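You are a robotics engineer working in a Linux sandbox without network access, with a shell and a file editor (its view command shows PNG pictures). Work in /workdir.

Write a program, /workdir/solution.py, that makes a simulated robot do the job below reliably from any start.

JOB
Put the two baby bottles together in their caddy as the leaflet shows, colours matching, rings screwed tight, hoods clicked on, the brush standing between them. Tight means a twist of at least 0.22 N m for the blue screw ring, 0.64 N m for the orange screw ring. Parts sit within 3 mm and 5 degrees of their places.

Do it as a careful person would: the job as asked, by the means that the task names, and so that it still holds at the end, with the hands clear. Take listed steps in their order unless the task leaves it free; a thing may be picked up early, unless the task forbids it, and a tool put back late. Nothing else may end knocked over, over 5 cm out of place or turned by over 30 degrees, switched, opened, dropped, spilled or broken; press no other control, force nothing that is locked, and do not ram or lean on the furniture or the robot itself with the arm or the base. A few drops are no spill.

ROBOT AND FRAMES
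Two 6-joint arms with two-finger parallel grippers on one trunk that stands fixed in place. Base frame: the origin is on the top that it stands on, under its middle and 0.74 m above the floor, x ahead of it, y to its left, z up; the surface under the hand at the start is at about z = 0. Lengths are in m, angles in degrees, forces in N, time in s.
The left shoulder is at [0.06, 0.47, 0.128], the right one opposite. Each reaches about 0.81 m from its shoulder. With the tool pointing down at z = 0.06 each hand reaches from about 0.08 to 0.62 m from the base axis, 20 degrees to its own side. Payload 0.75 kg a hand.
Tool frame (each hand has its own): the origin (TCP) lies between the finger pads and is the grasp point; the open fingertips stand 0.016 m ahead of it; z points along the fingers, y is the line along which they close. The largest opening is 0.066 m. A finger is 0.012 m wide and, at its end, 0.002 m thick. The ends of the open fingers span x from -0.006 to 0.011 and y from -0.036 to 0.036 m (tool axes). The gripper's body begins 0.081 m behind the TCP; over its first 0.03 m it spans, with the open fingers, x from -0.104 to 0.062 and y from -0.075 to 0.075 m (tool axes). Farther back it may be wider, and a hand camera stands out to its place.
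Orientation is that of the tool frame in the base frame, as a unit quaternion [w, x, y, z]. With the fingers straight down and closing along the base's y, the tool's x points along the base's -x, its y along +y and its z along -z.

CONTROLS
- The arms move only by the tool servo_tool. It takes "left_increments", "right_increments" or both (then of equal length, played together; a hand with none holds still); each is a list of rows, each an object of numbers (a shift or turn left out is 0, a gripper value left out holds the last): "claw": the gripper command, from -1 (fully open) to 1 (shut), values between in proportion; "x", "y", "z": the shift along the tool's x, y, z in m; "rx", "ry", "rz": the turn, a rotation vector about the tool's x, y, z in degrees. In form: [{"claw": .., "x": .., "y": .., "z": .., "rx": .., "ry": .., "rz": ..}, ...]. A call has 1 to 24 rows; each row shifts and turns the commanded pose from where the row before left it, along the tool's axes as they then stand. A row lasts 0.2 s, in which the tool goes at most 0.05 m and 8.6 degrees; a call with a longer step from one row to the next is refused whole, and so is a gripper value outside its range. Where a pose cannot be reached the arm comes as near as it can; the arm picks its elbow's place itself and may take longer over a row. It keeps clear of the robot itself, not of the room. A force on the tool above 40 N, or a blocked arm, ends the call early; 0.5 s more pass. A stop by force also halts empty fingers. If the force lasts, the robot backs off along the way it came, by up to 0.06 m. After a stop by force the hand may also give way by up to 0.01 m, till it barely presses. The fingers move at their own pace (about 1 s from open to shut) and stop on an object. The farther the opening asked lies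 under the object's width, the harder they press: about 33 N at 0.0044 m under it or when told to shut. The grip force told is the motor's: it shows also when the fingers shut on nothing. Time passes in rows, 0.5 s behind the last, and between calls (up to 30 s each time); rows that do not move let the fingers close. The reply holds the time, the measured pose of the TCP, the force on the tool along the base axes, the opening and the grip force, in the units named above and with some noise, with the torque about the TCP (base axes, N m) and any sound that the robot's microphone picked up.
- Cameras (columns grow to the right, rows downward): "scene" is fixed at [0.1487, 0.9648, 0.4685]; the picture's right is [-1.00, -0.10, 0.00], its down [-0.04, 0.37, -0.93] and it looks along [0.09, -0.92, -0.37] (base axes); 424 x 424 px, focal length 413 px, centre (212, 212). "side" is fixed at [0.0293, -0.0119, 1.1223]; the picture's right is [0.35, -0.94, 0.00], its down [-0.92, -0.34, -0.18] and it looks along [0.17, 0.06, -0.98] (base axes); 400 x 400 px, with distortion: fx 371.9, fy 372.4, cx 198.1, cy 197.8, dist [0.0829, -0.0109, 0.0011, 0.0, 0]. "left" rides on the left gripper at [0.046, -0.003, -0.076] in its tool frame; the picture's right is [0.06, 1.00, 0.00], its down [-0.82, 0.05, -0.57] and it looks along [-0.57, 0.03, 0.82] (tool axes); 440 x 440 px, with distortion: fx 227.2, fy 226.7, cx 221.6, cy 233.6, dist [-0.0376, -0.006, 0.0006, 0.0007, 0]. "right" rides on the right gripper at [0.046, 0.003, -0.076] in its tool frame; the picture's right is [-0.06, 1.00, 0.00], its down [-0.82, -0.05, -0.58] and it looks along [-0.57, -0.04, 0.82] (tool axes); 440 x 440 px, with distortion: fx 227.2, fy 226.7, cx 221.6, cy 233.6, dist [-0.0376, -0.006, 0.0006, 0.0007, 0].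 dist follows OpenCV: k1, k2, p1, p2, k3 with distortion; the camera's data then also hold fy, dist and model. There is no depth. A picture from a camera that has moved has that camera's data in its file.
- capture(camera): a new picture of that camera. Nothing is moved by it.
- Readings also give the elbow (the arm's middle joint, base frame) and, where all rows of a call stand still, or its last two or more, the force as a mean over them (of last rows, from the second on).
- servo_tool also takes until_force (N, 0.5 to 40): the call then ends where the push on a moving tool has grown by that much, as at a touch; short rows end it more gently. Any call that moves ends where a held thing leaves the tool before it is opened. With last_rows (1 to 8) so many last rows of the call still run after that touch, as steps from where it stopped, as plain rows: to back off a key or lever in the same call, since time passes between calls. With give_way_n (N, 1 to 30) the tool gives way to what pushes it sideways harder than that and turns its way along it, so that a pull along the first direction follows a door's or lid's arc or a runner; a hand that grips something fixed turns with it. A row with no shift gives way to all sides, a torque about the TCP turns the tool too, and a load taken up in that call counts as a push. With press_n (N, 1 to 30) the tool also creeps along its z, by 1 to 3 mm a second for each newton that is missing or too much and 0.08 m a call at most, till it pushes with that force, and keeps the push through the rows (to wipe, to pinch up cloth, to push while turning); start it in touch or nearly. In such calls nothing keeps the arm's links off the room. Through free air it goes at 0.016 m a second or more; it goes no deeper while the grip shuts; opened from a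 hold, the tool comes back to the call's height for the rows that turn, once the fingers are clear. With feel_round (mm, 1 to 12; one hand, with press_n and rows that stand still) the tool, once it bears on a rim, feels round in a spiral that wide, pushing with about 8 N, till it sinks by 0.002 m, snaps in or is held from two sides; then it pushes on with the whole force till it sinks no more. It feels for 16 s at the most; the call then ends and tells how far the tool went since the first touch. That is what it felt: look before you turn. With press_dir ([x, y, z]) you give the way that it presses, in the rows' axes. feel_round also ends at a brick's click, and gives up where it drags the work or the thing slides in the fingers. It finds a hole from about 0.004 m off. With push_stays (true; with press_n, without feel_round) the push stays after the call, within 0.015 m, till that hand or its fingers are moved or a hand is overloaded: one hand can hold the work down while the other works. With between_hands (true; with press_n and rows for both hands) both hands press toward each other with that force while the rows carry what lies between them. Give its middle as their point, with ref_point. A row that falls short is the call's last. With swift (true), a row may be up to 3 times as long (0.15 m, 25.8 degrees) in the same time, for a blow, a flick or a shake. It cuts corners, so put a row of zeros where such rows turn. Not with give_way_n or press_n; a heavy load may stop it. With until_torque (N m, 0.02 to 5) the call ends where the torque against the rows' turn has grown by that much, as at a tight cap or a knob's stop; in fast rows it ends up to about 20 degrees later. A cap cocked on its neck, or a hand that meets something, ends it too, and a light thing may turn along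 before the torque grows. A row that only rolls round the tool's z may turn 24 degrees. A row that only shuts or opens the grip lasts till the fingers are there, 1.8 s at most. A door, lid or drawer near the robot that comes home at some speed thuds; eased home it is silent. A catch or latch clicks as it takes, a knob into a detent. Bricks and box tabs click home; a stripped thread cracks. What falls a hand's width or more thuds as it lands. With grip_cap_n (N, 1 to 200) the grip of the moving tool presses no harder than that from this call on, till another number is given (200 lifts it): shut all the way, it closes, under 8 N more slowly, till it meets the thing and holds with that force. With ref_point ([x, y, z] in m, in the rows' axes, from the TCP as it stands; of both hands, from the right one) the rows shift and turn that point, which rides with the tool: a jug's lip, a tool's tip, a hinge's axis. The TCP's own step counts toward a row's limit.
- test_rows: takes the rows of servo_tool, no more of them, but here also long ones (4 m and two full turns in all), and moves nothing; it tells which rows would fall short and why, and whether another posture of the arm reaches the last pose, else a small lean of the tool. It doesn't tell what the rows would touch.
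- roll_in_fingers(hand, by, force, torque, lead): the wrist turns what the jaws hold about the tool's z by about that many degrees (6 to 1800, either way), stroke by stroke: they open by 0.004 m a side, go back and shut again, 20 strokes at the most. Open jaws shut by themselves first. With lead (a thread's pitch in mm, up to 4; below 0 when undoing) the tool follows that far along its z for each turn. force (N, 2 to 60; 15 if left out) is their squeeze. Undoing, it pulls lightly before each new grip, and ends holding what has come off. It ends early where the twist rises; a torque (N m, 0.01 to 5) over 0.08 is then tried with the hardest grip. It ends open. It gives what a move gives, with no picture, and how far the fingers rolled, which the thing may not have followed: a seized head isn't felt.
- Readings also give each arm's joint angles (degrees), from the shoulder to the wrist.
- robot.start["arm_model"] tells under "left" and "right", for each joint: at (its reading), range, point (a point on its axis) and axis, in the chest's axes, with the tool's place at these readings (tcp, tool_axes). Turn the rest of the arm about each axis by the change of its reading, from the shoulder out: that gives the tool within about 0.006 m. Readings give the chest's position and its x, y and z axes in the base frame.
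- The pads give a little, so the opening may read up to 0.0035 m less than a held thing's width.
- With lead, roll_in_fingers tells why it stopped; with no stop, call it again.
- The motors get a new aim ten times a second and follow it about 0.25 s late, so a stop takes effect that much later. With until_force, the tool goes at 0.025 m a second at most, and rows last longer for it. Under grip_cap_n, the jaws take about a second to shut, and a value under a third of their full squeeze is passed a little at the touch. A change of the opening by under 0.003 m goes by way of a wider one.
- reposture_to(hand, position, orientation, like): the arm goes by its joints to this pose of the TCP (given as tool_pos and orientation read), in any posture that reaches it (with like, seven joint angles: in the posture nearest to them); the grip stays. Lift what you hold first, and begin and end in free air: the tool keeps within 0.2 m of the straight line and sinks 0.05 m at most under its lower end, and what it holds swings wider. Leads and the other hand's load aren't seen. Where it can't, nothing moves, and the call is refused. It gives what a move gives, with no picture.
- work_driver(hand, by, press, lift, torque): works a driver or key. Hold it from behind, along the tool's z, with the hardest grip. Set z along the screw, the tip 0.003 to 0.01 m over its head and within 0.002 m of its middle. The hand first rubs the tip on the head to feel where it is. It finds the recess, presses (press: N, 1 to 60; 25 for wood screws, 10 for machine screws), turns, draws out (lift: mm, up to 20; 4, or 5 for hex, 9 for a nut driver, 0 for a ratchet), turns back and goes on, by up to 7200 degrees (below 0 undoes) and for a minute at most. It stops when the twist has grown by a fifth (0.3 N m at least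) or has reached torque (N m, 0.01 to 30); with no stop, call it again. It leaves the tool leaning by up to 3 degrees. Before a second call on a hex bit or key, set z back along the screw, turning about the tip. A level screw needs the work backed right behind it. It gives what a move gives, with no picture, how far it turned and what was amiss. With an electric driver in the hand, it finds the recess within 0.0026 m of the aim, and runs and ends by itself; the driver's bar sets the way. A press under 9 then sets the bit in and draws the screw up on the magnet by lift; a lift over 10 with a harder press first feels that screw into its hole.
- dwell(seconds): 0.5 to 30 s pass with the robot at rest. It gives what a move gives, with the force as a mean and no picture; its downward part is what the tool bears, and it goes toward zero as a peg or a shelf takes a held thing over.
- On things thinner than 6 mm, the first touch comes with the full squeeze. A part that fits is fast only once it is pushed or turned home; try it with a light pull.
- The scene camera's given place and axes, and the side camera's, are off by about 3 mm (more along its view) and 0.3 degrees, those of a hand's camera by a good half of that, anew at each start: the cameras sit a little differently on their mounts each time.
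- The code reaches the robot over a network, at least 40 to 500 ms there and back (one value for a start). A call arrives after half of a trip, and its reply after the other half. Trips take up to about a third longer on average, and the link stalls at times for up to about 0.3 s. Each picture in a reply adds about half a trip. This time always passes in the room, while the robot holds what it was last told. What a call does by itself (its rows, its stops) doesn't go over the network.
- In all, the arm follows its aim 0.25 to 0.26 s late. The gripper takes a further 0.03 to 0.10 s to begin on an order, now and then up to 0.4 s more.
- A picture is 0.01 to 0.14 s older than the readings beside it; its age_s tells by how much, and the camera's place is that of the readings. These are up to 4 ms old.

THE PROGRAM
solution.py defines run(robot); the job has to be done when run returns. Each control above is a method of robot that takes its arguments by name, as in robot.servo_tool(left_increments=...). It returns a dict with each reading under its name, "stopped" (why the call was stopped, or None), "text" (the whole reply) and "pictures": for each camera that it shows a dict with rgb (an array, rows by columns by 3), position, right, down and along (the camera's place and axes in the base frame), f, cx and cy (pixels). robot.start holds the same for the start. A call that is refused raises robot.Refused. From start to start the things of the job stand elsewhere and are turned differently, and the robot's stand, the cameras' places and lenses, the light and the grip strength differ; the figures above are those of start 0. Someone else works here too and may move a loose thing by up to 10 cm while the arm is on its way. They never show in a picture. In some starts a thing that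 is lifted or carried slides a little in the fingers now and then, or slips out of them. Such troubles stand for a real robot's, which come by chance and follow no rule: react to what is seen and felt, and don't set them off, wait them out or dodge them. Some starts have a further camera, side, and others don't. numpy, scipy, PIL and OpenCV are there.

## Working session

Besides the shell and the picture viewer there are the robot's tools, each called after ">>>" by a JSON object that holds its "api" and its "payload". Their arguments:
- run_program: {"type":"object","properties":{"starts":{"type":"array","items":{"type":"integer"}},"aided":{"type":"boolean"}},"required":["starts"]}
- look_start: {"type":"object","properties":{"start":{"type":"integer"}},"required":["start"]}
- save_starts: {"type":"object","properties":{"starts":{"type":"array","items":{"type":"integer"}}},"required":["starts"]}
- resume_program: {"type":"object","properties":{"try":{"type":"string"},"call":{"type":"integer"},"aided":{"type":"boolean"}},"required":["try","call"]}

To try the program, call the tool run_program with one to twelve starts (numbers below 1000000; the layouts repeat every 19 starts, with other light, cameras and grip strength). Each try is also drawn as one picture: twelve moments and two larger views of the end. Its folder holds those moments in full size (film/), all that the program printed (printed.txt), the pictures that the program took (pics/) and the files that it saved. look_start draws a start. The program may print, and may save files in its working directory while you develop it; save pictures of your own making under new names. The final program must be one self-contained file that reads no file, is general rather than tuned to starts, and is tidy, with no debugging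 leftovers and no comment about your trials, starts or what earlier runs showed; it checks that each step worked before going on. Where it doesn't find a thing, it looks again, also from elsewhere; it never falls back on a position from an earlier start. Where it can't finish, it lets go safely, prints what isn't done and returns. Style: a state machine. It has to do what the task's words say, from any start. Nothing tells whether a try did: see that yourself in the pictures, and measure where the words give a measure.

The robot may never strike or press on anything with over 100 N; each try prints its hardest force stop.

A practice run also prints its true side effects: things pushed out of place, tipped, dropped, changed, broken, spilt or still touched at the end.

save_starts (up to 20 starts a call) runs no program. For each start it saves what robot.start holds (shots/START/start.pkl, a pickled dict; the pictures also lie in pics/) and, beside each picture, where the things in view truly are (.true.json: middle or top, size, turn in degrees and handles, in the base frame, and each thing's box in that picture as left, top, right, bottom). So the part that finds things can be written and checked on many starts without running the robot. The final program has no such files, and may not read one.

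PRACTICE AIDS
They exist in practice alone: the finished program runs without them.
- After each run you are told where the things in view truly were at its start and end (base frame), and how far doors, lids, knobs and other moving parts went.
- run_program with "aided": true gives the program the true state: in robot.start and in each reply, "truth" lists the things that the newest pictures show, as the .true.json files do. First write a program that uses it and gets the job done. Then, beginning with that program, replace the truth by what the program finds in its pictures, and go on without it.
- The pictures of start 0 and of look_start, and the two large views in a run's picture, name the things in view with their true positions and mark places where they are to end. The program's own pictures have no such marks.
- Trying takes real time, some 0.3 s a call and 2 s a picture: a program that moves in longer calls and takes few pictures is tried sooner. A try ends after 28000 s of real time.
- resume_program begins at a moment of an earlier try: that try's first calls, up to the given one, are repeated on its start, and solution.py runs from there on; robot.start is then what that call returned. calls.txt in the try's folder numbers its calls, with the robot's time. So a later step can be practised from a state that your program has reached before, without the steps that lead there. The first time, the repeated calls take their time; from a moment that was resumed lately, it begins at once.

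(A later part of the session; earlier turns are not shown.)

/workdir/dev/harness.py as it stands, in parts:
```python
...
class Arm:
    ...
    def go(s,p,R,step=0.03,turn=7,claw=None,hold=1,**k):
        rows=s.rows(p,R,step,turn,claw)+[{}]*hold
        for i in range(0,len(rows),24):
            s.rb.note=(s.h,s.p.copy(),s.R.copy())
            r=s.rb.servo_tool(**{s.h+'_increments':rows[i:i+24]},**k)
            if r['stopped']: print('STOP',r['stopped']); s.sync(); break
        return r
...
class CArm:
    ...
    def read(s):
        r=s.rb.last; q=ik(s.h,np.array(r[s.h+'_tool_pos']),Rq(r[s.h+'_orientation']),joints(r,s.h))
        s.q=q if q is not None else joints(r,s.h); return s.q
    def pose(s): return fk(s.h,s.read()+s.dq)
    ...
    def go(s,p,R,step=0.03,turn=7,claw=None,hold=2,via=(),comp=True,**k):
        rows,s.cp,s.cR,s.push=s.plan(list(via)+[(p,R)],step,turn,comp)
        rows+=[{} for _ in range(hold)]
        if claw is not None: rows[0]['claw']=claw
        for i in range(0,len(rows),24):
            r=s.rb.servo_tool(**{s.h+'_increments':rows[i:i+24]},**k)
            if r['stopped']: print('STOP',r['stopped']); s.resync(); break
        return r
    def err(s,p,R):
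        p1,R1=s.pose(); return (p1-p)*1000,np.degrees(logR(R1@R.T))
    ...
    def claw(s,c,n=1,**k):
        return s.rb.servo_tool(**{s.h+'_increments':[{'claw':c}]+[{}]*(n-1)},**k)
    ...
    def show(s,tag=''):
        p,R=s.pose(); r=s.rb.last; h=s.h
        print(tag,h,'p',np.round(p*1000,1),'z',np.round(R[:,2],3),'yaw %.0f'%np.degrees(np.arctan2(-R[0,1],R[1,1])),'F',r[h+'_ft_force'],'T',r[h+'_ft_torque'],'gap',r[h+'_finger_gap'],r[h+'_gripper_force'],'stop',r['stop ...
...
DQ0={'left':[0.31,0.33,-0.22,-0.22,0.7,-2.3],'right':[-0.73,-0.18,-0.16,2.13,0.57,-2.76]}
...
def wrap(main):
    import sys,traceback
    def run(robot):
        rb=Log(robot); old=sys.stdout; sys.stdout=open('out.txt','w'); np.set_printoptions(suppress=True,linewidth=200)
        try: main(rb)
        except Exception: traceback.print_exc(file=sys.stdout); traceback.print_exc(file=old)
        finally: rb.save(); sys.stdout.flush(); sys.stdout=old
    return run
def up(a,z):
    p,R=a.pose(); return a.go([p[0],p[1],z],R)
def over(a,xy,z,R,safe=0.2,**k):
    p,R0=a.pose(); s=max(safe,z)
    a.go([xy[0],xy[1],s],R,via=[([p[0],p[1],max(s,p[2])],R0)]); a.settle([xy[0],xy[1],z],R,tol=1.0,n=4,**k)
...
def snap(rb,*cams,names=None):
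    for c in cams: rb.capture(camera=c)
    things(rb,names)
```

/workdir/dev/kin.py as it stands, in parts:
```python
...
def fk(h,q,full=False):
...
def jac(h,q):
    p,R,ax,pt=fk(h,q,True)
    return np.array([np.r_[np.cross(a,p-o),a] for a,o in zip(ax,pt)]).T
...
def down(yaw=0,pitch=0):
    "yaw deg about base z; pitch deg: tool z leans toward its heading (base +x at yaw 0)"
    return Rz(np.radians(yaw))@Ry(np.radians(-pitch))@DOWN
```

View /workdir/v/a.png

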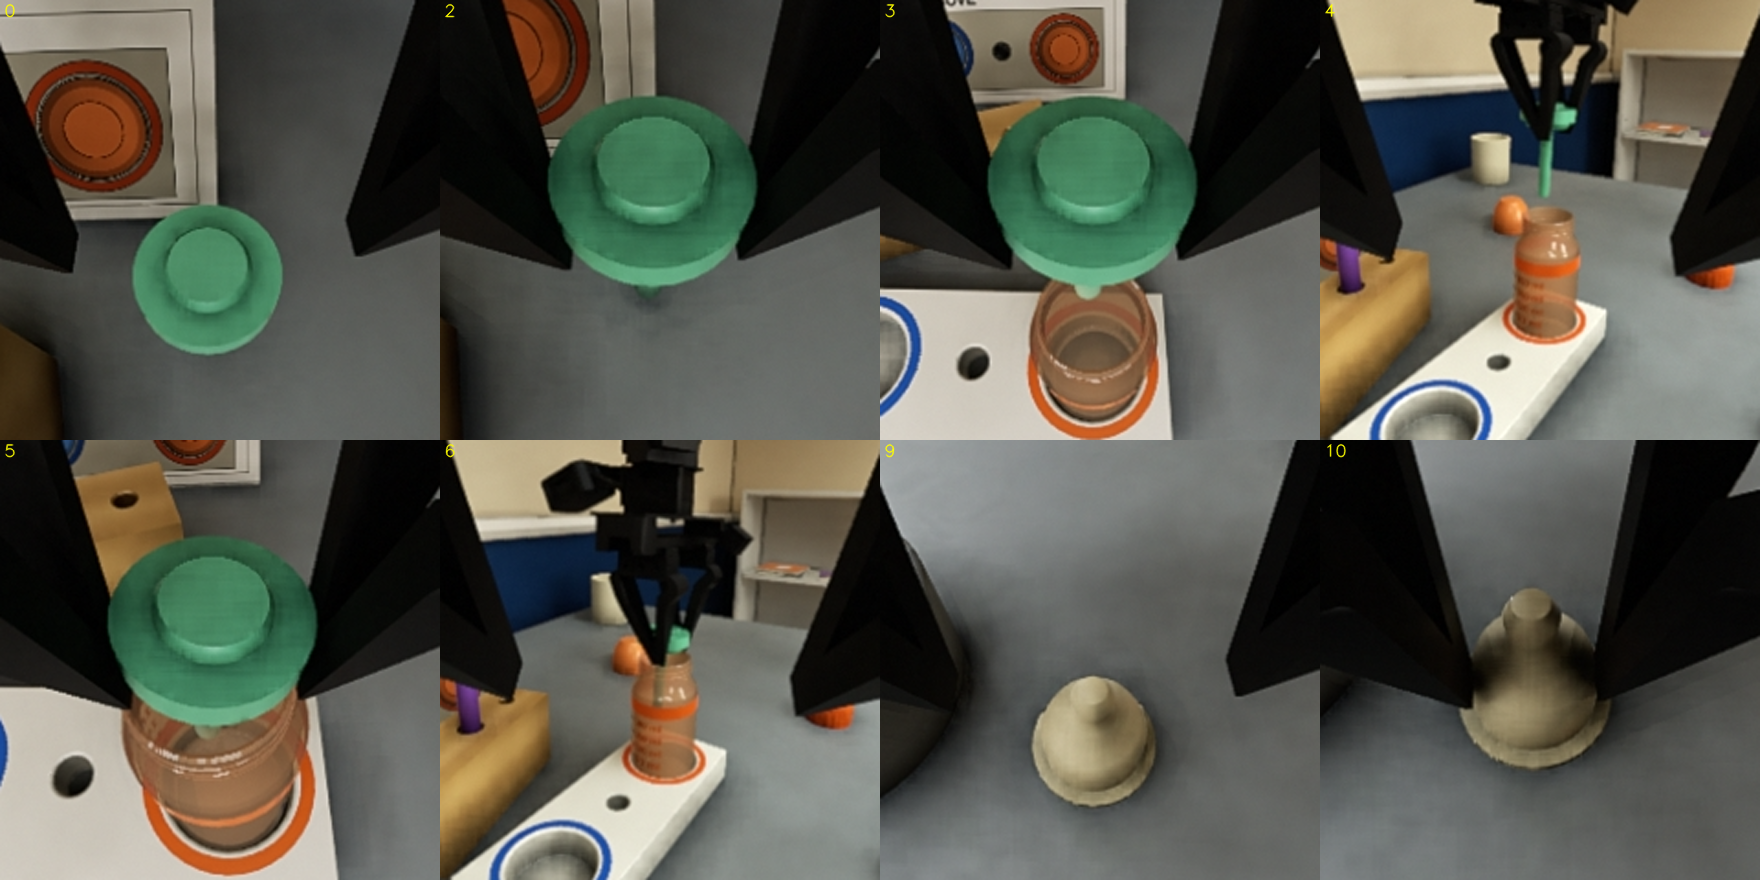

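```bash
cd /workdir; cat >> dev/harness.py <<'E'
def fine(a,p,R,n=5,tol=0.7):
    "approach from above in two stages, then trim sideways with the wrist"
    p=np.array(p,float)
    a.go(p+[0,0,0.012],R,step=0.02); a.go(p+[0,0,0.003],R,step=0.005,hold=1); out=[]
    for i in range(n):
        e,_=a.err(p,R); out.append(np.round(e,1).tolist())
        if np.linalg.norm(e[:2])<tol and abs(e[2])<1.2: break
        trim(a,p,R)
    print('fine',a.h,out)
def trim(a,p,R,zt=1.2):
    q=a.read()+a.dq; p0,R0=a.pose(); e=p-p0
    if abs(e[2])*1000>zt or np.linalg.norm(e[:2])>0.004: return a.go(p,R,hold=1)
    J=jac(a.h,q); d=np.linalg.lstsq(J[:2,3:5],e[:2],rcond=None)[0]; q=q+np.r_[0,0,0,d,0]
    return a.go(*fk(a.h,q),hold=1)
def touch(a,xy,R,zmin,step=0.0015,f=3.5):
    z=a.pose()[0][2]; F=[]
    while z>zmin:
        z0=a.pose()[0][2]; z=z0-step; r=a.go([*xy,z],R,hold=2); a.show('  touch'); F.append(r[a.h+'_mean force'][2])
        if F[-1]>min(F)+f: return True
E
cat > solution.py <<'E'
import sys; sys.path.insert(0,'/workdir/dev')
from harness import *
OW=(0.2973,-0.0538); BW=(0.3067,0.0818)
def main(rb):
    L,R=[CArm(rb,h,DQ0[h]) for h in ['left','right']]
    xy=(0.476,-0.089); D=down(0)
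    fine(R,[*xy,0.079],D); R.claw(1); R.show('grip'); snap(rb,'right',names=['tube'])
    R.go([0.37,-0.13,0.215],D,via=[([*xy,0.11],D)]); R.show(); over(R,OW,0.215,D,safe=0.215); snap(rb,'right','left',names=['tube'])
    fine(R,[*OW,0.146],D); touch(R,OW,D,0.135); snap(rb,'right','left',names=['tube'])
    R.go([*OW,R.pose()[0][2]+0.0005],D); R.show(); R.claw(-1); R.show('open'); up(R,0.2); snap(rb,'right','left',names=['tube'])
    R.go([0.2,-0.2,0.2],down(55,35))
    xy=(0.234,0.235); D=down(-65,12)
    over(L,xy,0.07,D,safe=0.2); fine(L,[*xy,0.021],D); L.claw(1); L.show('grip'); snap(rb,'left',names=['e teat'])
    over(L,OW,0.175,D,safe=0.18); snap(rb,'right','left',names=['e teat'])
    fine(L,[*OW,0.16],D); touch(L,OW,D,0.148); snap(rb,'right','left',names=['e teat','tube'])
    L.go([*OW,L.pose()[0][2]+0.0005],D); L.claw(-1); L.show('open'); up(L,0.2); snap(rb,'right','left',names=['e teat','tube'])
    L.go([0.2,0.16,0.22],down(-65,40))
    xy=(0.179,-0.265); D=down(30)
    over(R,xy,0.06,D,safe=0.21); fine(R,[*xy,0.019],D); R.claw(1); R.show('grip'); snap(rb,'right',names=['orange sc'])
    over(R,OW,0.205,D,safe=0.21); snap(rb,'right','left',names=['orange sc'])
    fine(R,[*OW,0.165],D); touch(R,OW,D,0.125,step=0.003); snap(rb,'right','left',names=['e teat','tube','orange'])
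run=wrap(main)
E
```

```text
(no output)
```

>>> {"api": "resume_program", "payload": {"try": "009_start0", "call": 36, "aided": true}}

```text
start 0: the program ran to its end; ended at 172 s after 113 calls; force stops 0; side effects: orange ring is still touched; picture: runs/010_start0/film.png
truly, at the start (base frame, m): bottle caddy middle [0.302, 0.014, 0.015], turned -94.0 degrees; blue feeding bottle middle [0.402, 0.244, 0.059], turned -108.0 degrees; green vent tube middle [0.456, 0.125, 0.038], turned 84.0 degrees; bottle teat middle [0.234, 0.235, 0.022], turned -96.0 degrees; orange feeding bottle middle [0.428, -0.167, 0.059], turned 155.0 degrees; green vent tube middle [0.476, -0.089, 0.038], turned -93.0 degrees; bottle teat middle [0.092, -0.043, 0.022], turned -161.0 degrees; teat brush middle [0.423, 0.041, 0.082], turned -76.0 degrees; blue screw ring middle [0.127, 0.245, 0.014], turned 82.0 degrees; blue bottle hood middle [0.341, 0.386, 0.025], turned -40.0 degrees; orange screw ring middle [0.179, -0.265, 0.014], turned -74.0 degrees; orange bottle hood middle [0.465, -0.278, 0.025], turned 5.0 degrees; drip stand middle [0.423, 0.041, 0.035], turned -76.0 degrees; leaflet middle [0.632, 0.112, 0.133], turned -92.0 degrees
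truly, at the end (base frame, m): bottle caddy middle [0.302, 0.014, 0.015], turned -94.0 degrees; blue feeding bottle middle [0.402, 0.244, 0.059], turned -108.0 degrees; green vent tube middle [0.456, 0.125, 0.038], turned 84.0 degrees; bottle teat middle [0.252, 0.175, 0.022], turned -90.0 degrees; orange feeding bottle middle [0.298, -0.054, 0.067], turned 156.0 degrees; green vent tube middle [0.298, -0.055, 0.101], turned -93.0 degrees; bottle teat middle [0.092, -0.043, 0.022], turned -161.0 degrees; teat brush middle [0.423, 0.041, 0.082], turned -76.0 degrees; blue screw ring middle [0.127, 0.245, 0.014], turned 82.0 degrees; blue bottle hood middle [0.341, 0.386, 0.025], turned -40.0 degrees; orange screw ring middle [0.298, -0.054, 0.134], turned -73.0 degrees; orange bottle hood middle [0.465, -0.278, 0.025], turned 5.0 degrees; drip stand middle [0.423, 0.041, 0.035], turned -76.0 degrees; leaflet middle [0.632, 0.112, 0.133], turned -92.0 degrees
```

```bash
cd /workdir; grep -v "0.456, 0.125\|0.092, -0.043" runs/010*/out.txt; tail -3 runs/010*/calls.txt
```

```text
fine right [[0.4, -1.1, 4.6], [0.9, -0.1, 4.9], [0.1, 0.1, -0.1]]
grip right p [475.4 -89.7  76.2] z [-0.007 -0.006 -1.   ] yaw 0 F [-0.5, -1.6, 1.0] T [-0.08, 0.01, 0.01] gap 0.041 33.0 stop None []
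   T green vent tube [0.476, -0.09, 0.038] yaw -93.0 tilt 1 [0.0, 0.076]
 right p [ 368.7 -129.5  216.7] z [ 0.003  0.005 -1.   ] yaw 0 F [3.2, 3.0, 1.2] T [0.06, -0.02, 0.06] gap 0.041 33.1 stop None []
settle right [1.3, 2.7, 1.0] [[-0.8, 0.5, -0.3], [-0.0, 0.1, 0.1]]
   T green vent tube [0.298, -0.054, 0.177] yaw -93.0 tilt 2 [0.139, 0.215]
fine right [[0.4, -0.5, 2.4], [0.8, -0.3, -0.3], [0.3, -0.2, -0.4]]
  touch right p [297.3 -53.8 145.3] z [-0.002  0.002 -1.   ] yaw -0 F [-0.2, 0.6, 0.2] T [-0.03, -0.01, 0.0] gap 0.041 33.5 stop None []
  touch right p [296.8 -52.9 145.2] z [-0.     0.004 -1.   ] yaw -0 F [-0.2, 0.5, 0.4] T [0.03, 0.01, 0.03] gap 0.041 32.9 stop None []
  touch right p [296.3 -53.8 143.4] z [-0.003 -0.    -1.   ] yaw 0 F [1.8, 1.4, 0.6] T [0.0, 0.04, 0.03] gap 0.041 32.7 stop None []
  touch right p [298.  -54.2 142.9] z [ 0.007 -0.003 -1.   ] yaw 0 F [0.3, 0.2, 0.6] T [-0.03, 0.02, 0.0] gap 0.041 33.0 stop None []
  touch right p [297.3 -53.4 142.4] z [ 0.002  0.004 -1.   ] yaw 0 F [0.1, 0.5, 3.5] T [-0.12, 0.0, -0.05] gap 0.041 32.9 stop None []
  touch right p [297.1 -53.5 142.3] z [-0.     0.004 -1.   ] yaw -0 F [0.2, -2.0, 5.6] T [-0.12, -0.11, 0.02] gap 0.041 32.9 stop None []
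   T green vent tube [0.299, -0.054, 0.105] yaw -93.0 tilt 2 [0.066, 0.143]
 right p [298.  -52.7 142.5] z [-0.003 -0.004 -1.   ] yaw -0 F [-1.0, -1.3, 3.2] T [-0.05, 0.06, -0.09] gap 0.041 33.0 stop None []
open right p [298.9 -52.7 142.4] z [ 0.001 -0.002 -1.   ] yaw -0 F [-0.6, -0.7, -0.1] T [-0.05, 0.07, -0.05] gap 0.0657 0.0 stop None []
   T green vent tube [0.297, -0.053, 0.102] yaw -94.0 tilt 0 [0.064, 0.139]
settle left [5.9, 0.6] [[0.6, 0.2, -0.2], [-0.0, -0.1, -0.0]]
fine left [[-0.4, 1.5, 2.8], [-1.8, 0.4, 0.3], [0.6, -0.7, -0.0], [0.4, 0.7, -1.0], [-0.6, 1.3, -1.0]]
grip left p [234.4 234.   20.4] z [ 0.09  -0.194 -0.977] yaw -65 F [0.1, -0.8, -0.1] T [0.01, 0.01, -0.02] gap 0.0327 33.5 stop None []
   T bottle teat [0.235, 0.235, 0.022] yaw -97.0 tilt 0 [0.0, 0.044]
STOP stopped in row 13 (left hand): the held thing left the tool; the commanded pose is now the measured one
settle left [2.0, 1.1, 3.3, 2.1] [[-0.3, -1.1, 2.4], [-0.3, -0.2, -0.3]]
   T bottle teat [0.252, 0.175, 0.022] yaw -90.0 tilt 0 [0.0, 0.044]
fine left [[1.1, -0.8, 2.2], [1.1, 0.0, 0.6], [-0.6, 0.5, -0.1], [-0.8, 1.2, 0.9], [0.6, -1.1, 1.1]]
  touch left p [297.4 -53.6 162.7] z [ 0.091 -0.194 -0.977] yaw -65 F [-2.3, 5.0, -1.2] T [-0.04, -0.05, -0.03] gap 0.0002 25.7 stop None []
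  touch left p [297.  -54.6 163.7] z [ 0.093 -0.192 -0.977] yaw -65 F [-2.5, 6.4, -1.9] T [-0.03, -0.04, -0.08] gap 0.0002 25.7 stop None []
  touch left p [295.7 -54.1 161.1] z [ 0.082 -0.186 -0.979] yaw -65 F [-0.3, 1.8, 0.3] T [-0.06, -0.04, 0.05] gap 0.0002 26.1 stop None []
  touch left p [297.6 -53.7 157.2] z [ 0.084 -0.182 -0.98 ] yaw -65 F [1.1, -3.3, 0.7] T [-0.02, 0.0, -0.03] gap 0.0002 26.0 stop None []
  touch left p [298.  -53.3 156.5] z [ 0.091 -0.192 -0.977] yaw -64 F [0.7, -3.1, 0.6] T [-0.04, -0.04, 0.03] gap 0.0002 25.6 stop None []
   T bottle teat [0.252, 0.175, 0.022] yaw -90.0 tilt 0 [0.0, 0.044]
   T green vent tube [0.297, -0.053, 0.102] yaw -94.0 tilt 0 [0.064, 0.139]
open left p [297.1 -53.1 159.3] z [ 0.088 -0.189 -0.978] yaw -65 F [-1.5, 4.0, -1.2] T [0.01, 0.0, 0.06] gap 0.066 0.0 stop None []
   T bottle teat [0.252, 0.175, 0.022] yaw -90.0 tilt 0 [0.0, 0.044]
   T green vent tube [0.297, -0.053, 0.102] yaw -94.0 tilt 0 [0.064, 0.139]
settle right [2.9, 2.4, 2.7, 2.4] [[1.1, 0.6, -1.8], [-0.2, 0.1, 0.1]]
fine right [[-1.0, -0.6, 3.0], [-0.1, -1.2, -0.0], [-1.1, -1.0, -0.2], [1.9, -0.1, -0.9], [-0.5, 0.8, -0.8]]
grip right p [ 178.5 -266.2   18. ] z [-0.001  0.005 -1.   ] yaw 30 F [-0.1, 0.9, 2.6] T [0.14, -0.06, -0.02] gap 0.0534 33.0 stop None []
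   T orange screw ring [0.179, -0.267, 0.014] yaw -73.0 tilt 0 [0.0, 0.028]
settle right [1.8, 3.5, 1.1, 1.2] [[0.5, -0.5, 0.4], [0.2, -0.1, -0.0]]
   T orange screw ring [0.299, -0.056, 0.201] yaw -73.0 tilt 0 [0.187, 0.216]
fine right [[0.5, 0.7, 6.3], [0.1, -0.7, -2.9], [-1.1, -0.0, -0.6], [0.2, 1.7, 2.1], [0.7, -0.5, -0.9]]
  touch right p [297.1 -52.9 162.8] z [-0.007  0.003 -1.   ] yaw 30 F [0.4, 0.3, 1.3] T [-0.04, -0.01, 0.04] gap 0.0534 32.6 stop None []
  touch right p [298.  -53.8 159. ] z [ 0.002 -0.001 -1.   ] yaw 30 F [2.3, 3.8, 2.2] T [0.01, 0.02, 0.01] gap 0.0534 33.5 stop None []
  touch right p [296.7 -53.7 153.6] z [ 0.  0. -1.] yaw 30 F [2.2, 4.1, 0.7] T [-0.02, -0.01, 0.0] gap 0.0534 33.0 stop None []
  touch right p [296.6 -53.7 151.7] z [-0.002 -0.    -1.   ] yaw 30 F [0.5, -0.2, -0.4] T [-0.04, 0.0, -0.02] gap 0.0534 33.1 stop None []
  touch right p [298.  -53.4 150.8] z [-0.     0.002 -1.   ] yaw 30 F [-0.3, -0.1, 0.2] T [0.02, 0.02, -0.01] gap 0.0534 33.0 stop None []
  touch right p [298.4 -53.3 148.2] z [ 0.002  0.003 -1.   ] yaw 30 F [0.4, 0.8, 1.4] T [-0.04, 0.1, -0.01] gap 0.0534 32.8 stop None []
  touch right p [297.  -55.2 141.5] z [-0.003 -0.004 -1.   ] yaw 30 F [1.3, 1.7, 0.5] T [-0.05, 0.02, 0.04] gap 0.0534 32.7 stop None []
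  touch right p [296.7 -54.4 140.4] z [ 0.001 -0.002 -1.   ] yaw 30 F [0.8, 1.1, 1.1] T [-0.03, 0.0, -0.01] gap 0.0534 33.0 stop None []
  touch right p [297.3 -53.1 139.7] z [ 0.001  0.007 -1.   ] yaw 30 F [-0.2, 0.8, 1.6] T [-0.03, 0.0, 0.07] gap 0.0534 33.2 stop None []
  touch right p [296.9 -52.7 138.3] z [ 0.003  0.007 -1.   ] yaw 30 F [-0.7, -0.6, 7.0] T [0.09, 0.2, 0.02] gap 0.0534 32.8 stop None []
   T bottle teat [0.252, 0.175, 0.022] yaw -90.0 tilt 0 [0.0, 0.044]
   T orange feeding bottle [0.298, -0.054, 0.067] yaw 156.0 tilt 0 [0.008, 0.126]
   T green vent tube [0.298, -0.055, 0.101] yaw -93.0 tilt 0 [0.064, 0.139]
   T orange screw ring [0.298, -0.054, 0.134] yaw -73.0 tilt 0 [0.12, 0.148]
   T orange bottle hood [0.465, -0.278, 0.025] yaw 5.0 tilt 0 [0.0, 0.05]
147 171.6 s servo_tool
148 171.7 s capture
149 171.9 s capture
```

```bash
cd /workdir; ls; ls dev runs; cat solution.py; cat dev/harness.py; cat dev/kin.py
```

```text
dev
pics
runs
shots
solution.py
start0
v
dev:
__pycache__
harness.py
kin.py
mont.py
plot.py
t1.py
t2.py
t3.py
t4.py
t5.py
t6.py
t7.py
t8.py
vis.py

runs:
003_start0
004_start0
004_start1
004_start7
005_start0
005_start5
006_start0
007_start0
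008_start0
009_start0
010_start0
import sys; sys.path.insert(0,'/workdir/dev')
from harness import *
OW=(0.2973,-0.0538); BW=(0.3067,0.0818)
def main(rb):
    L,R=[CArm(rb,h,DQ0[h]) for h in ['left','right']]
    xy=(0.476,-0.089); D=down(0)
    fine(R,[*xy,0.079],D); R.claw(1); R.show('grip'); snap(rb,'right',names=['tube'])
    R.go([0.37,-0.13,0.215],D,via=[([*xy,0.11],D)]); R.show(); over(R,OW,0.215,D,safe=0.215); snap(rb,'right','left',names=['tube'])
    fine(R,[*OW,0.146],D); touch(R,OW,D,0.135); snap(rb,'right','left',names=['tube'])
    R.go([*OW,R.pose()[0][2]+0.0005],D); R.show(); R.claw(-1); R.show('open'); up(R,0.2); snap(rb,'right','left',names=['tube'])
    R.go([0.2,-0.2,0.2],down(55,35))
    xy=(0.234,0.235); D=down(-65,12)
    over(L,xy,0.07,D,safe=0.2); fine(L,[*xy,0.021],D); L.claw(1); L.show('grip'); snap(rb,'left',names=['e teat'])
    over(L,OW,0.175,D,safe=0.18); snap(rb,'right','left',names=['e teat'])
    fine(L,[*OW,0.16],D); touch(L,OW,D,0.148); snap(rb,'right','left',names=['e teat','tube'])
    L.go([*OW,L.pose()[0][2]+0.0005],D); L.claw(-1); L.show('open'); up(L,0.2); snap(rb,'right','left',names=['e teat','tube'])
    L.go([0.2,0.16,0.22],down(-65,40))
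    xy=(0.179,-0.265); D=down(30)
    over(R,xy,0.06,D,safe=0.21); fine(R,[*xy,0.019],D); R.claw(1); R.show('grip'); snap(rb,'right',names=['orange sc'])
    over(R,OW,0.205,D,safe=0.21); snap(rb,'right','left',names=['orange sc'])
    fine(R,[*OW,0.165],D); touch(R,OW,D,0.125,step=0.003); snap(rb,'right','left',names=['e teat','tube','orange'])
run=wrap(main)
import pickle, time, numpy as np
from kin import *
class Log:
    "wraps the robot; keeps every call and reply"
    def __init__(s,robot):
        s._r=robot; s.log=[('start',{},robot.start,None)]; s.start=robot.start; s.Refused=robot.Refused; s.last=robot.start; s.note=None
    def __getattr__(s,n):
        f=getattr(s._r,n)
        def g(**k):
            r=f(**k); s.log.append((n,k,r,s.note))
            if 'time' in r and 'left_tool_pos' in r: s.last=r
            return r
        return g
    def save(s): pickle.dump(s.log,open('log.pkl','wb'))
def short(r,h):
    return f"t={r['time']:.1f} p={r[h+'_tool_pos']} q={r[h+'_orientation']} F={r[h+'_ft_force']} T={r[h+'_ft_torque']} gap={r[h+'_finger_gap']} gf={r[h+'_gripper_force']} j={r[h+'_joint angles']} stop={r['stopped']}"
class Arm:
    def __init__(s,rb,h):
        s.rb=rb; s.h=h; s.sync()
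    def sync(s):
        s.p,s.R=s.meas()
    def meas(s):
        r=s.rb.last; return np.array(r[s.h+'_tool_pos']),Rq(r[s.h+'_orientation'])
    def rows(s,p,R,step=0.03,turn=7,claw=None):
        w=logR(s.R.T@R); d=np.array(p)-s.p
        n=max(1,int(np.ceil(max(np.linalg.norm(d)/step,np.degrees(np.linalg.norm(w))/turn))))
        out=[]; Rc=s.R
        for i in range(n):
            t=Rc.T@d/n; a=np.degrees(w/n)
            row=dict(x=t[0],y=t[1],z=t[2],rx=a[0],ry=a[1],rz=a[2])
            row={k:float(v) for k,v in row.items()}
            if claw is not None: row['claw']=claw
            out.append(row); Rc=Rc@rv(w/n)
        s.p=np.array(p,float); s.R=R
        return out
    def go(s,p,R,step=0.03,turn=7,claw=None,hold=1,**k):
        rows=s.rows(p,R,step,turn,claw)+[{}]*hold
        for i in range(0,len(rows),24):
            s.rb.note=(s.h,s.p.copy(),s.R.copy())
            r=s.rb.servo_tool(**{s.h+'_increments':rows[i:i+24]},**k)
            if r['stopped']: print('STOP',r['stopped']); s.sync(); break
        return r
def truth(r,name):
    return [t for t in r['truth'] if name in t['name']]

BAND=np.radians([0.2,0.5,0.42,0.08,0.08,0.2])
class CArm:
    "calibrated arm with dead band compensation"
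    def __init__(s,rb,h,dq):
        s.rb=rb; s.h=h; s.dq=np.radians(dq); s.push=np.zeros(6); s.q=joints(rb.last,h); s.read(); s.cp,s.cR=fk(h,s.q)
    def read(s):
        r=s.rb.last; q=ik(s.h,np.array(r[s.h+'_tool_pos']),Rq(r[s.h+'_orientation']),joints(r,s.h))
        s.q=q if q is not None else joints(r,s.h); return s.q
    def pose(s): return fk(s.h,s.read()+s.dq)
    def resync(s): s.push[:]=0; s.cp,s.cR=fk(s.h,s.read())
    def plan(s,way,step=0.03,turn=7,comp=True):
        q=s.read().copy(); p0,R0=s.pose(); push=s.push.copy()
        qc=ik(s.h,s.cp,s.cR,q); bias=qc-q-BAND*push; rows=[]; cp,cR=s.cp,s.cR
        for p,R in way:
            p=np.array(p,float); w=logR(R0.T@R); n=max(1,int(np.ceil(max(np.linalg.norm(p-p0)/step,np.degrees(np.linalg.norm(w))/turn))))
            for i in range(1,n+1):
                qn=ik(s.h,p0+(p-p0)*i/n,R0@rv(w*i/n),q+s.dq)
                assert ok(qn),('unreachable',p,qn)
                qn=qn-s.dq; d=qn-q
                if comp: push=np.clip(push+np.sign(d)*2*np.clip((np.abs(d)-np.radians(.03))/np.radians(.06),0,1),-1,1)
                q=qn; p1,R1=fk(s.h,q+bias+BAND*push)
                t=cR.T@(p1-cp); a=np.degrees(logR(cR.T@R1)); rows.append({k:float(v) for k,v in zip(('x','y','z','rx','ry','rz'),np.r_[t,a])}); cp,cR=p1,R1
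            p0,R0=p,R
        return rows,cp,cR,push
    def go(s,p,R,step=0.03,turn=7,claw=None,hold=2,via=(),comp=True,**k):
        rows,s.cp,s.cR,s.push=s.plan(list(via)+[(p,R)],step,turn,comp)
        rows+=[{} for _ in range(hold)]
        if claw is not None: rows[0]['claw']=claw
        for i in range(0,len(rows),24):
            r=s.rb.servo_tool(**{s.h+'_increments':rows[i:i+24]},**k)
            if r['stopped']: print('STOP',r['stopped']); s.resync(); break
        return r
    def err(s,p,R):
        p1,R1=s.pose(); return (p1-p)*1000,np.degrees(logR(R1@R.T))
    def settle(s,p,R,tol=0.6,n=6,**k):
        s.go(p,R,**k); out=[]
        for i in range(n):
            e,a=s.err(p,R); out.append(round(float(np.linalg.norm(e)),1))
            if np.linalg.norm(e)<tol and np.linalg.norm(a)<.6: break
            s.go(p,R)
        print('settle',s.h,out,np.round(s.err(p,R),1).tolist())
    def claw(s,c,n=1,**k):
        return s.rb.servo_tool(**{s.h+'_increments':[{'claw':c}]+[{}]*(n-1)},**k)
    def raw(s,rows,**k):
        r=s.rb.servo_tool(**{s.h+'_increments':rows},**k)
        for w in rows:
            s.cp=s.cp+s.cR@[w.get(a,0) for a in 'xyz']; s.cR=s.cR@rv(np.radians([w.get(a,0) for a in('rx','ry','rz')]))
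        if r['stopped'] or k.get('press_n'): s.resync()
        return r
    def show(s,tag=''):
        p,R=s.pose(); r=s.rb.last; h=s.h
        print(tag,h,'p',np.round(p*1000,1),'z',np.round(R[:,2],3),'yaw %.0f'%np.degrees(np.arctan2(-R[0,1],R[1,1])),'F',r[h+'_ft_force'],'T',r[h+'_ft_torque'],'gap',r[h+'_finger_gap'],r[h+'_gripper_force'],'stop',r['stopped'],extra(r))
def extra(r):
    skip=('tool_pos','orientation','ft_force','ft_torque','finger_gap','gripper_force','joint angles','elbow','chest','time:','joints allow','mean force')
    return [l for l in r['text'].split('\n') if not any(k in l for k in skip)]
DQ0={'left':[0.31,0.33,-0.22,-0.22,0.7,-2.3],'right':[-0.73,-0.18,-0.16,2.13,0.57,-2.76]}
def things(rb,names=None):
    for n,k,r,_ in rb.log[::-1]:
        if 'truth' in r:
            for t in r['truth']:
                if names is None or any(x in t['name'] for x in names): print('   T',t['name'],t['centre'],'yaw',t['yaw'],'tilt',t['tilt'],t['foot_top_z'])
            return
def wrap(main):
    import sys,traceback
    def run(robot):
        rb=Log(robot); old=sys.stdout; sys.stdout=open('out.txt','w'); np.set_printoptions(suppress=True,linewidth=200)
        try: main(rb)
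        except Exception: traceback.print_exc(file=sys.stdout); traceback.print_exc(file=old)
        finally: rb.save(); sys.stdout.flush(); sys.stdout=old
    return run
def up(a,z):
    p,R=a.pose(); return a.go([p[0],p[1],z],R)
def over(a,xy,z,R,safe=0.2,**k):
    p,R0=a.pose(); s=max(safe,z)
    a.go([xy[0],xy[1],s],R,via=[([p[0],p[1],max(s,p[2])],R0)]); a.settle([xy[0],xy[1],z],R,tol=1.0,n=4,**k)
def lower(a,xy,zs,R,step=0.01):
    for z in zs:
        a.go([xy[0],xy[1],z],R,step=step,hold=1); a.show('  z%.3f'%z)
def gap2claw(g): return 1-2*g/0.066
def snap(rb,*cams,names=None):
    for c in cams: rb.capture(camera=c)
    things(rb,names)
def fine(a,p,R,n=5,tol=0.7):
    "approach from above in two stages, then trim sideways with the wrist"
    p=np.array(p,float)
    a.go(p+[0,0,0.012],R,step=0.02); a.go(p+[0,0,0.003],R,step=0.005,hold=1); out=[]
    for i in range(n):
        e,_=a.err(p,R); out.append(np.round(e,1).tolist())
        if np.linalg.norm(e[:2])<tol and abs(e[2])<1.2: break
        trim(a,p,R)
    print('fine',a.h,out)
def trim(a,p,R,zt=1.2):
    q=a.read()+a.dq; p0,R0=a.pose(); e=p-p0
    if abs(e[2])*1000>zt or np.linalg.norm(e[:2])>0.004: return a.go(p,R,hold=1)
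    J=jac(a.h,q); d=np.linalg.lstsq(J[:2,3:5],e[:2],rcond=None)[0]; q=q+np.r_[0,0,0,d,0]
    return a.go(*fk(a.h,q),hold=1)
def touch(a,xy,R,zmin,step=0.0015,f=3.5):
    z=a.pose()[0][2]; F=[]
    while z>zmin:
        z0=a.pose()[0][2]; z=z0-step; r=a.go([*xy,z],R,hold=2); a.show('  touch'); F.append(r[a.h+'_mean force'][2])
        if F[-1]>min(F)+f: return True
import numpy as np
from scipy.spatial.transform import Rotation as Rot
SH={'left':np.array([0.06,0.47,0.1279]),'right':np.array([0.06,-0.47,0.1279])}
L1=0.30585; A1=np.radians(11.22); L2=0.3; L3=0.1998
def Rq(q): return Rot.from_quat([q[1],q[2],q[3],q[0]]).as_matrix()
def rv(v): return Rot.from_rotvec(v).as_matrix()
def logR(R): return Rot.from_matrix(R).as_rotvec()
def Rx(a): c,s=np.cos(a),np.sin(a); return np.array([[1,0,0],[0,c,-s],[0,s,c]])
def Ry(a): c,s=np.cos(a),np.sin(a); return np.array([[c,0,s],[0,1,0],[-s,0,c]])
def Rz(a): c,s=np.cos(a),np.sin(a); return np.array([[c,-s,0],[s,c,0],[0,0,1]])
# own convention: q0 yaw about +z, q1 shoulder, q2 elbow, q3 forearm roll (+ about forearm), q4 pitch, q5 roll about tool z
SIGN={'left':np.array([-1,1,1,-1,1,-1.]),'right':np.array([1,1,1,1,1,1.])}
LO=np.radians([-175,-104,2,-175,-105,-175]); HI=np.radians([175,70,178,175,126,175])
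def joints(r,h):
    j=np.array(r[h+'_joint angles'])[[0,1,3,4,5,6]]
    return np.radians(j)*SIGN[h]
def fk(h,q,full=False):
    R0=Rz(q[0]); s=SH[h]
    e=s+R0@Ry(q[1]+A1)@[0,0,L1]
    R2=R0@Ry(q[1]+q[2]); w=e+R2[:,2]*L2
    R4=R2@Rz(q[3])@Ry(q[4]); R=R4@Rz(q[5]); p=w+R[:,2]*L3
    if full:
        ax=[np.array([0,0,1.]),R0[:,1],R0[:,1],R2[:,2],R4[:,1],R[:,2]]
        return p,R,ax,[s,s,e,w,w,w]
    return p,R
def jac(h,q):
    p,R,ax,pt=fk(h,q,True)
    return np.array([np.r_[np.cross(a,p-o),a] for a,o in zip(ax,pt)]).T
def ik(h,p,R,near=None):
    w=p-R[:,2]*L3-SH[h]
    q0=np.arctan2(w[1],w[0]); r=np.hypot(w[0],w[1]); d=np.hypot(r,w[2])
    c=(d*d-L1*L1-L2*L2)/(2*L1*L2)
    if abs(c)>1: return None
    b=np.arccos(c)
    a=np.arctan2(r,w[2])-np.arctan2(L2*np.sin(b),L1+L2*np.cos(b))
    q1=a-A1; q2=b+A1
    M=(Rz(q0)@Ry(q1+q2)).T@R
    q4=np.arccos(np.clip(M[2,2],-1,1)); q3=np.arctan2(M[1,2],M[0,2]); q5=np.arctan2(M[2,1],-M[2,0])
    q=np.array([q0,q1,q2,q3,q4,q5])
    if near is not None:
        wrap=lambda a:(a+np.pi)%(2*np.pi)-np.pi
        q_=np.array([q0,q1,q2,wrap(q3+np.pi),-q4,wrap(q5+np.pi)])
        if np.abs(q_-near).sum()<np.abs(q-near).sum(): q=q_
    return q
def ok(q,m=0): return q is not None and (q>LO+m).all() and (q<HI-m).all()
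DOWN=np.diag([-1.,1,-1])
def down(yaw=0,pitch=0):
    "yaw deg about base z; pitch deg: tool z leans toward its heading (base +x at yaw 0)"
    return Rz(np.radians(yaw))@Ry(np.radians(-pitch))@DOWN
```

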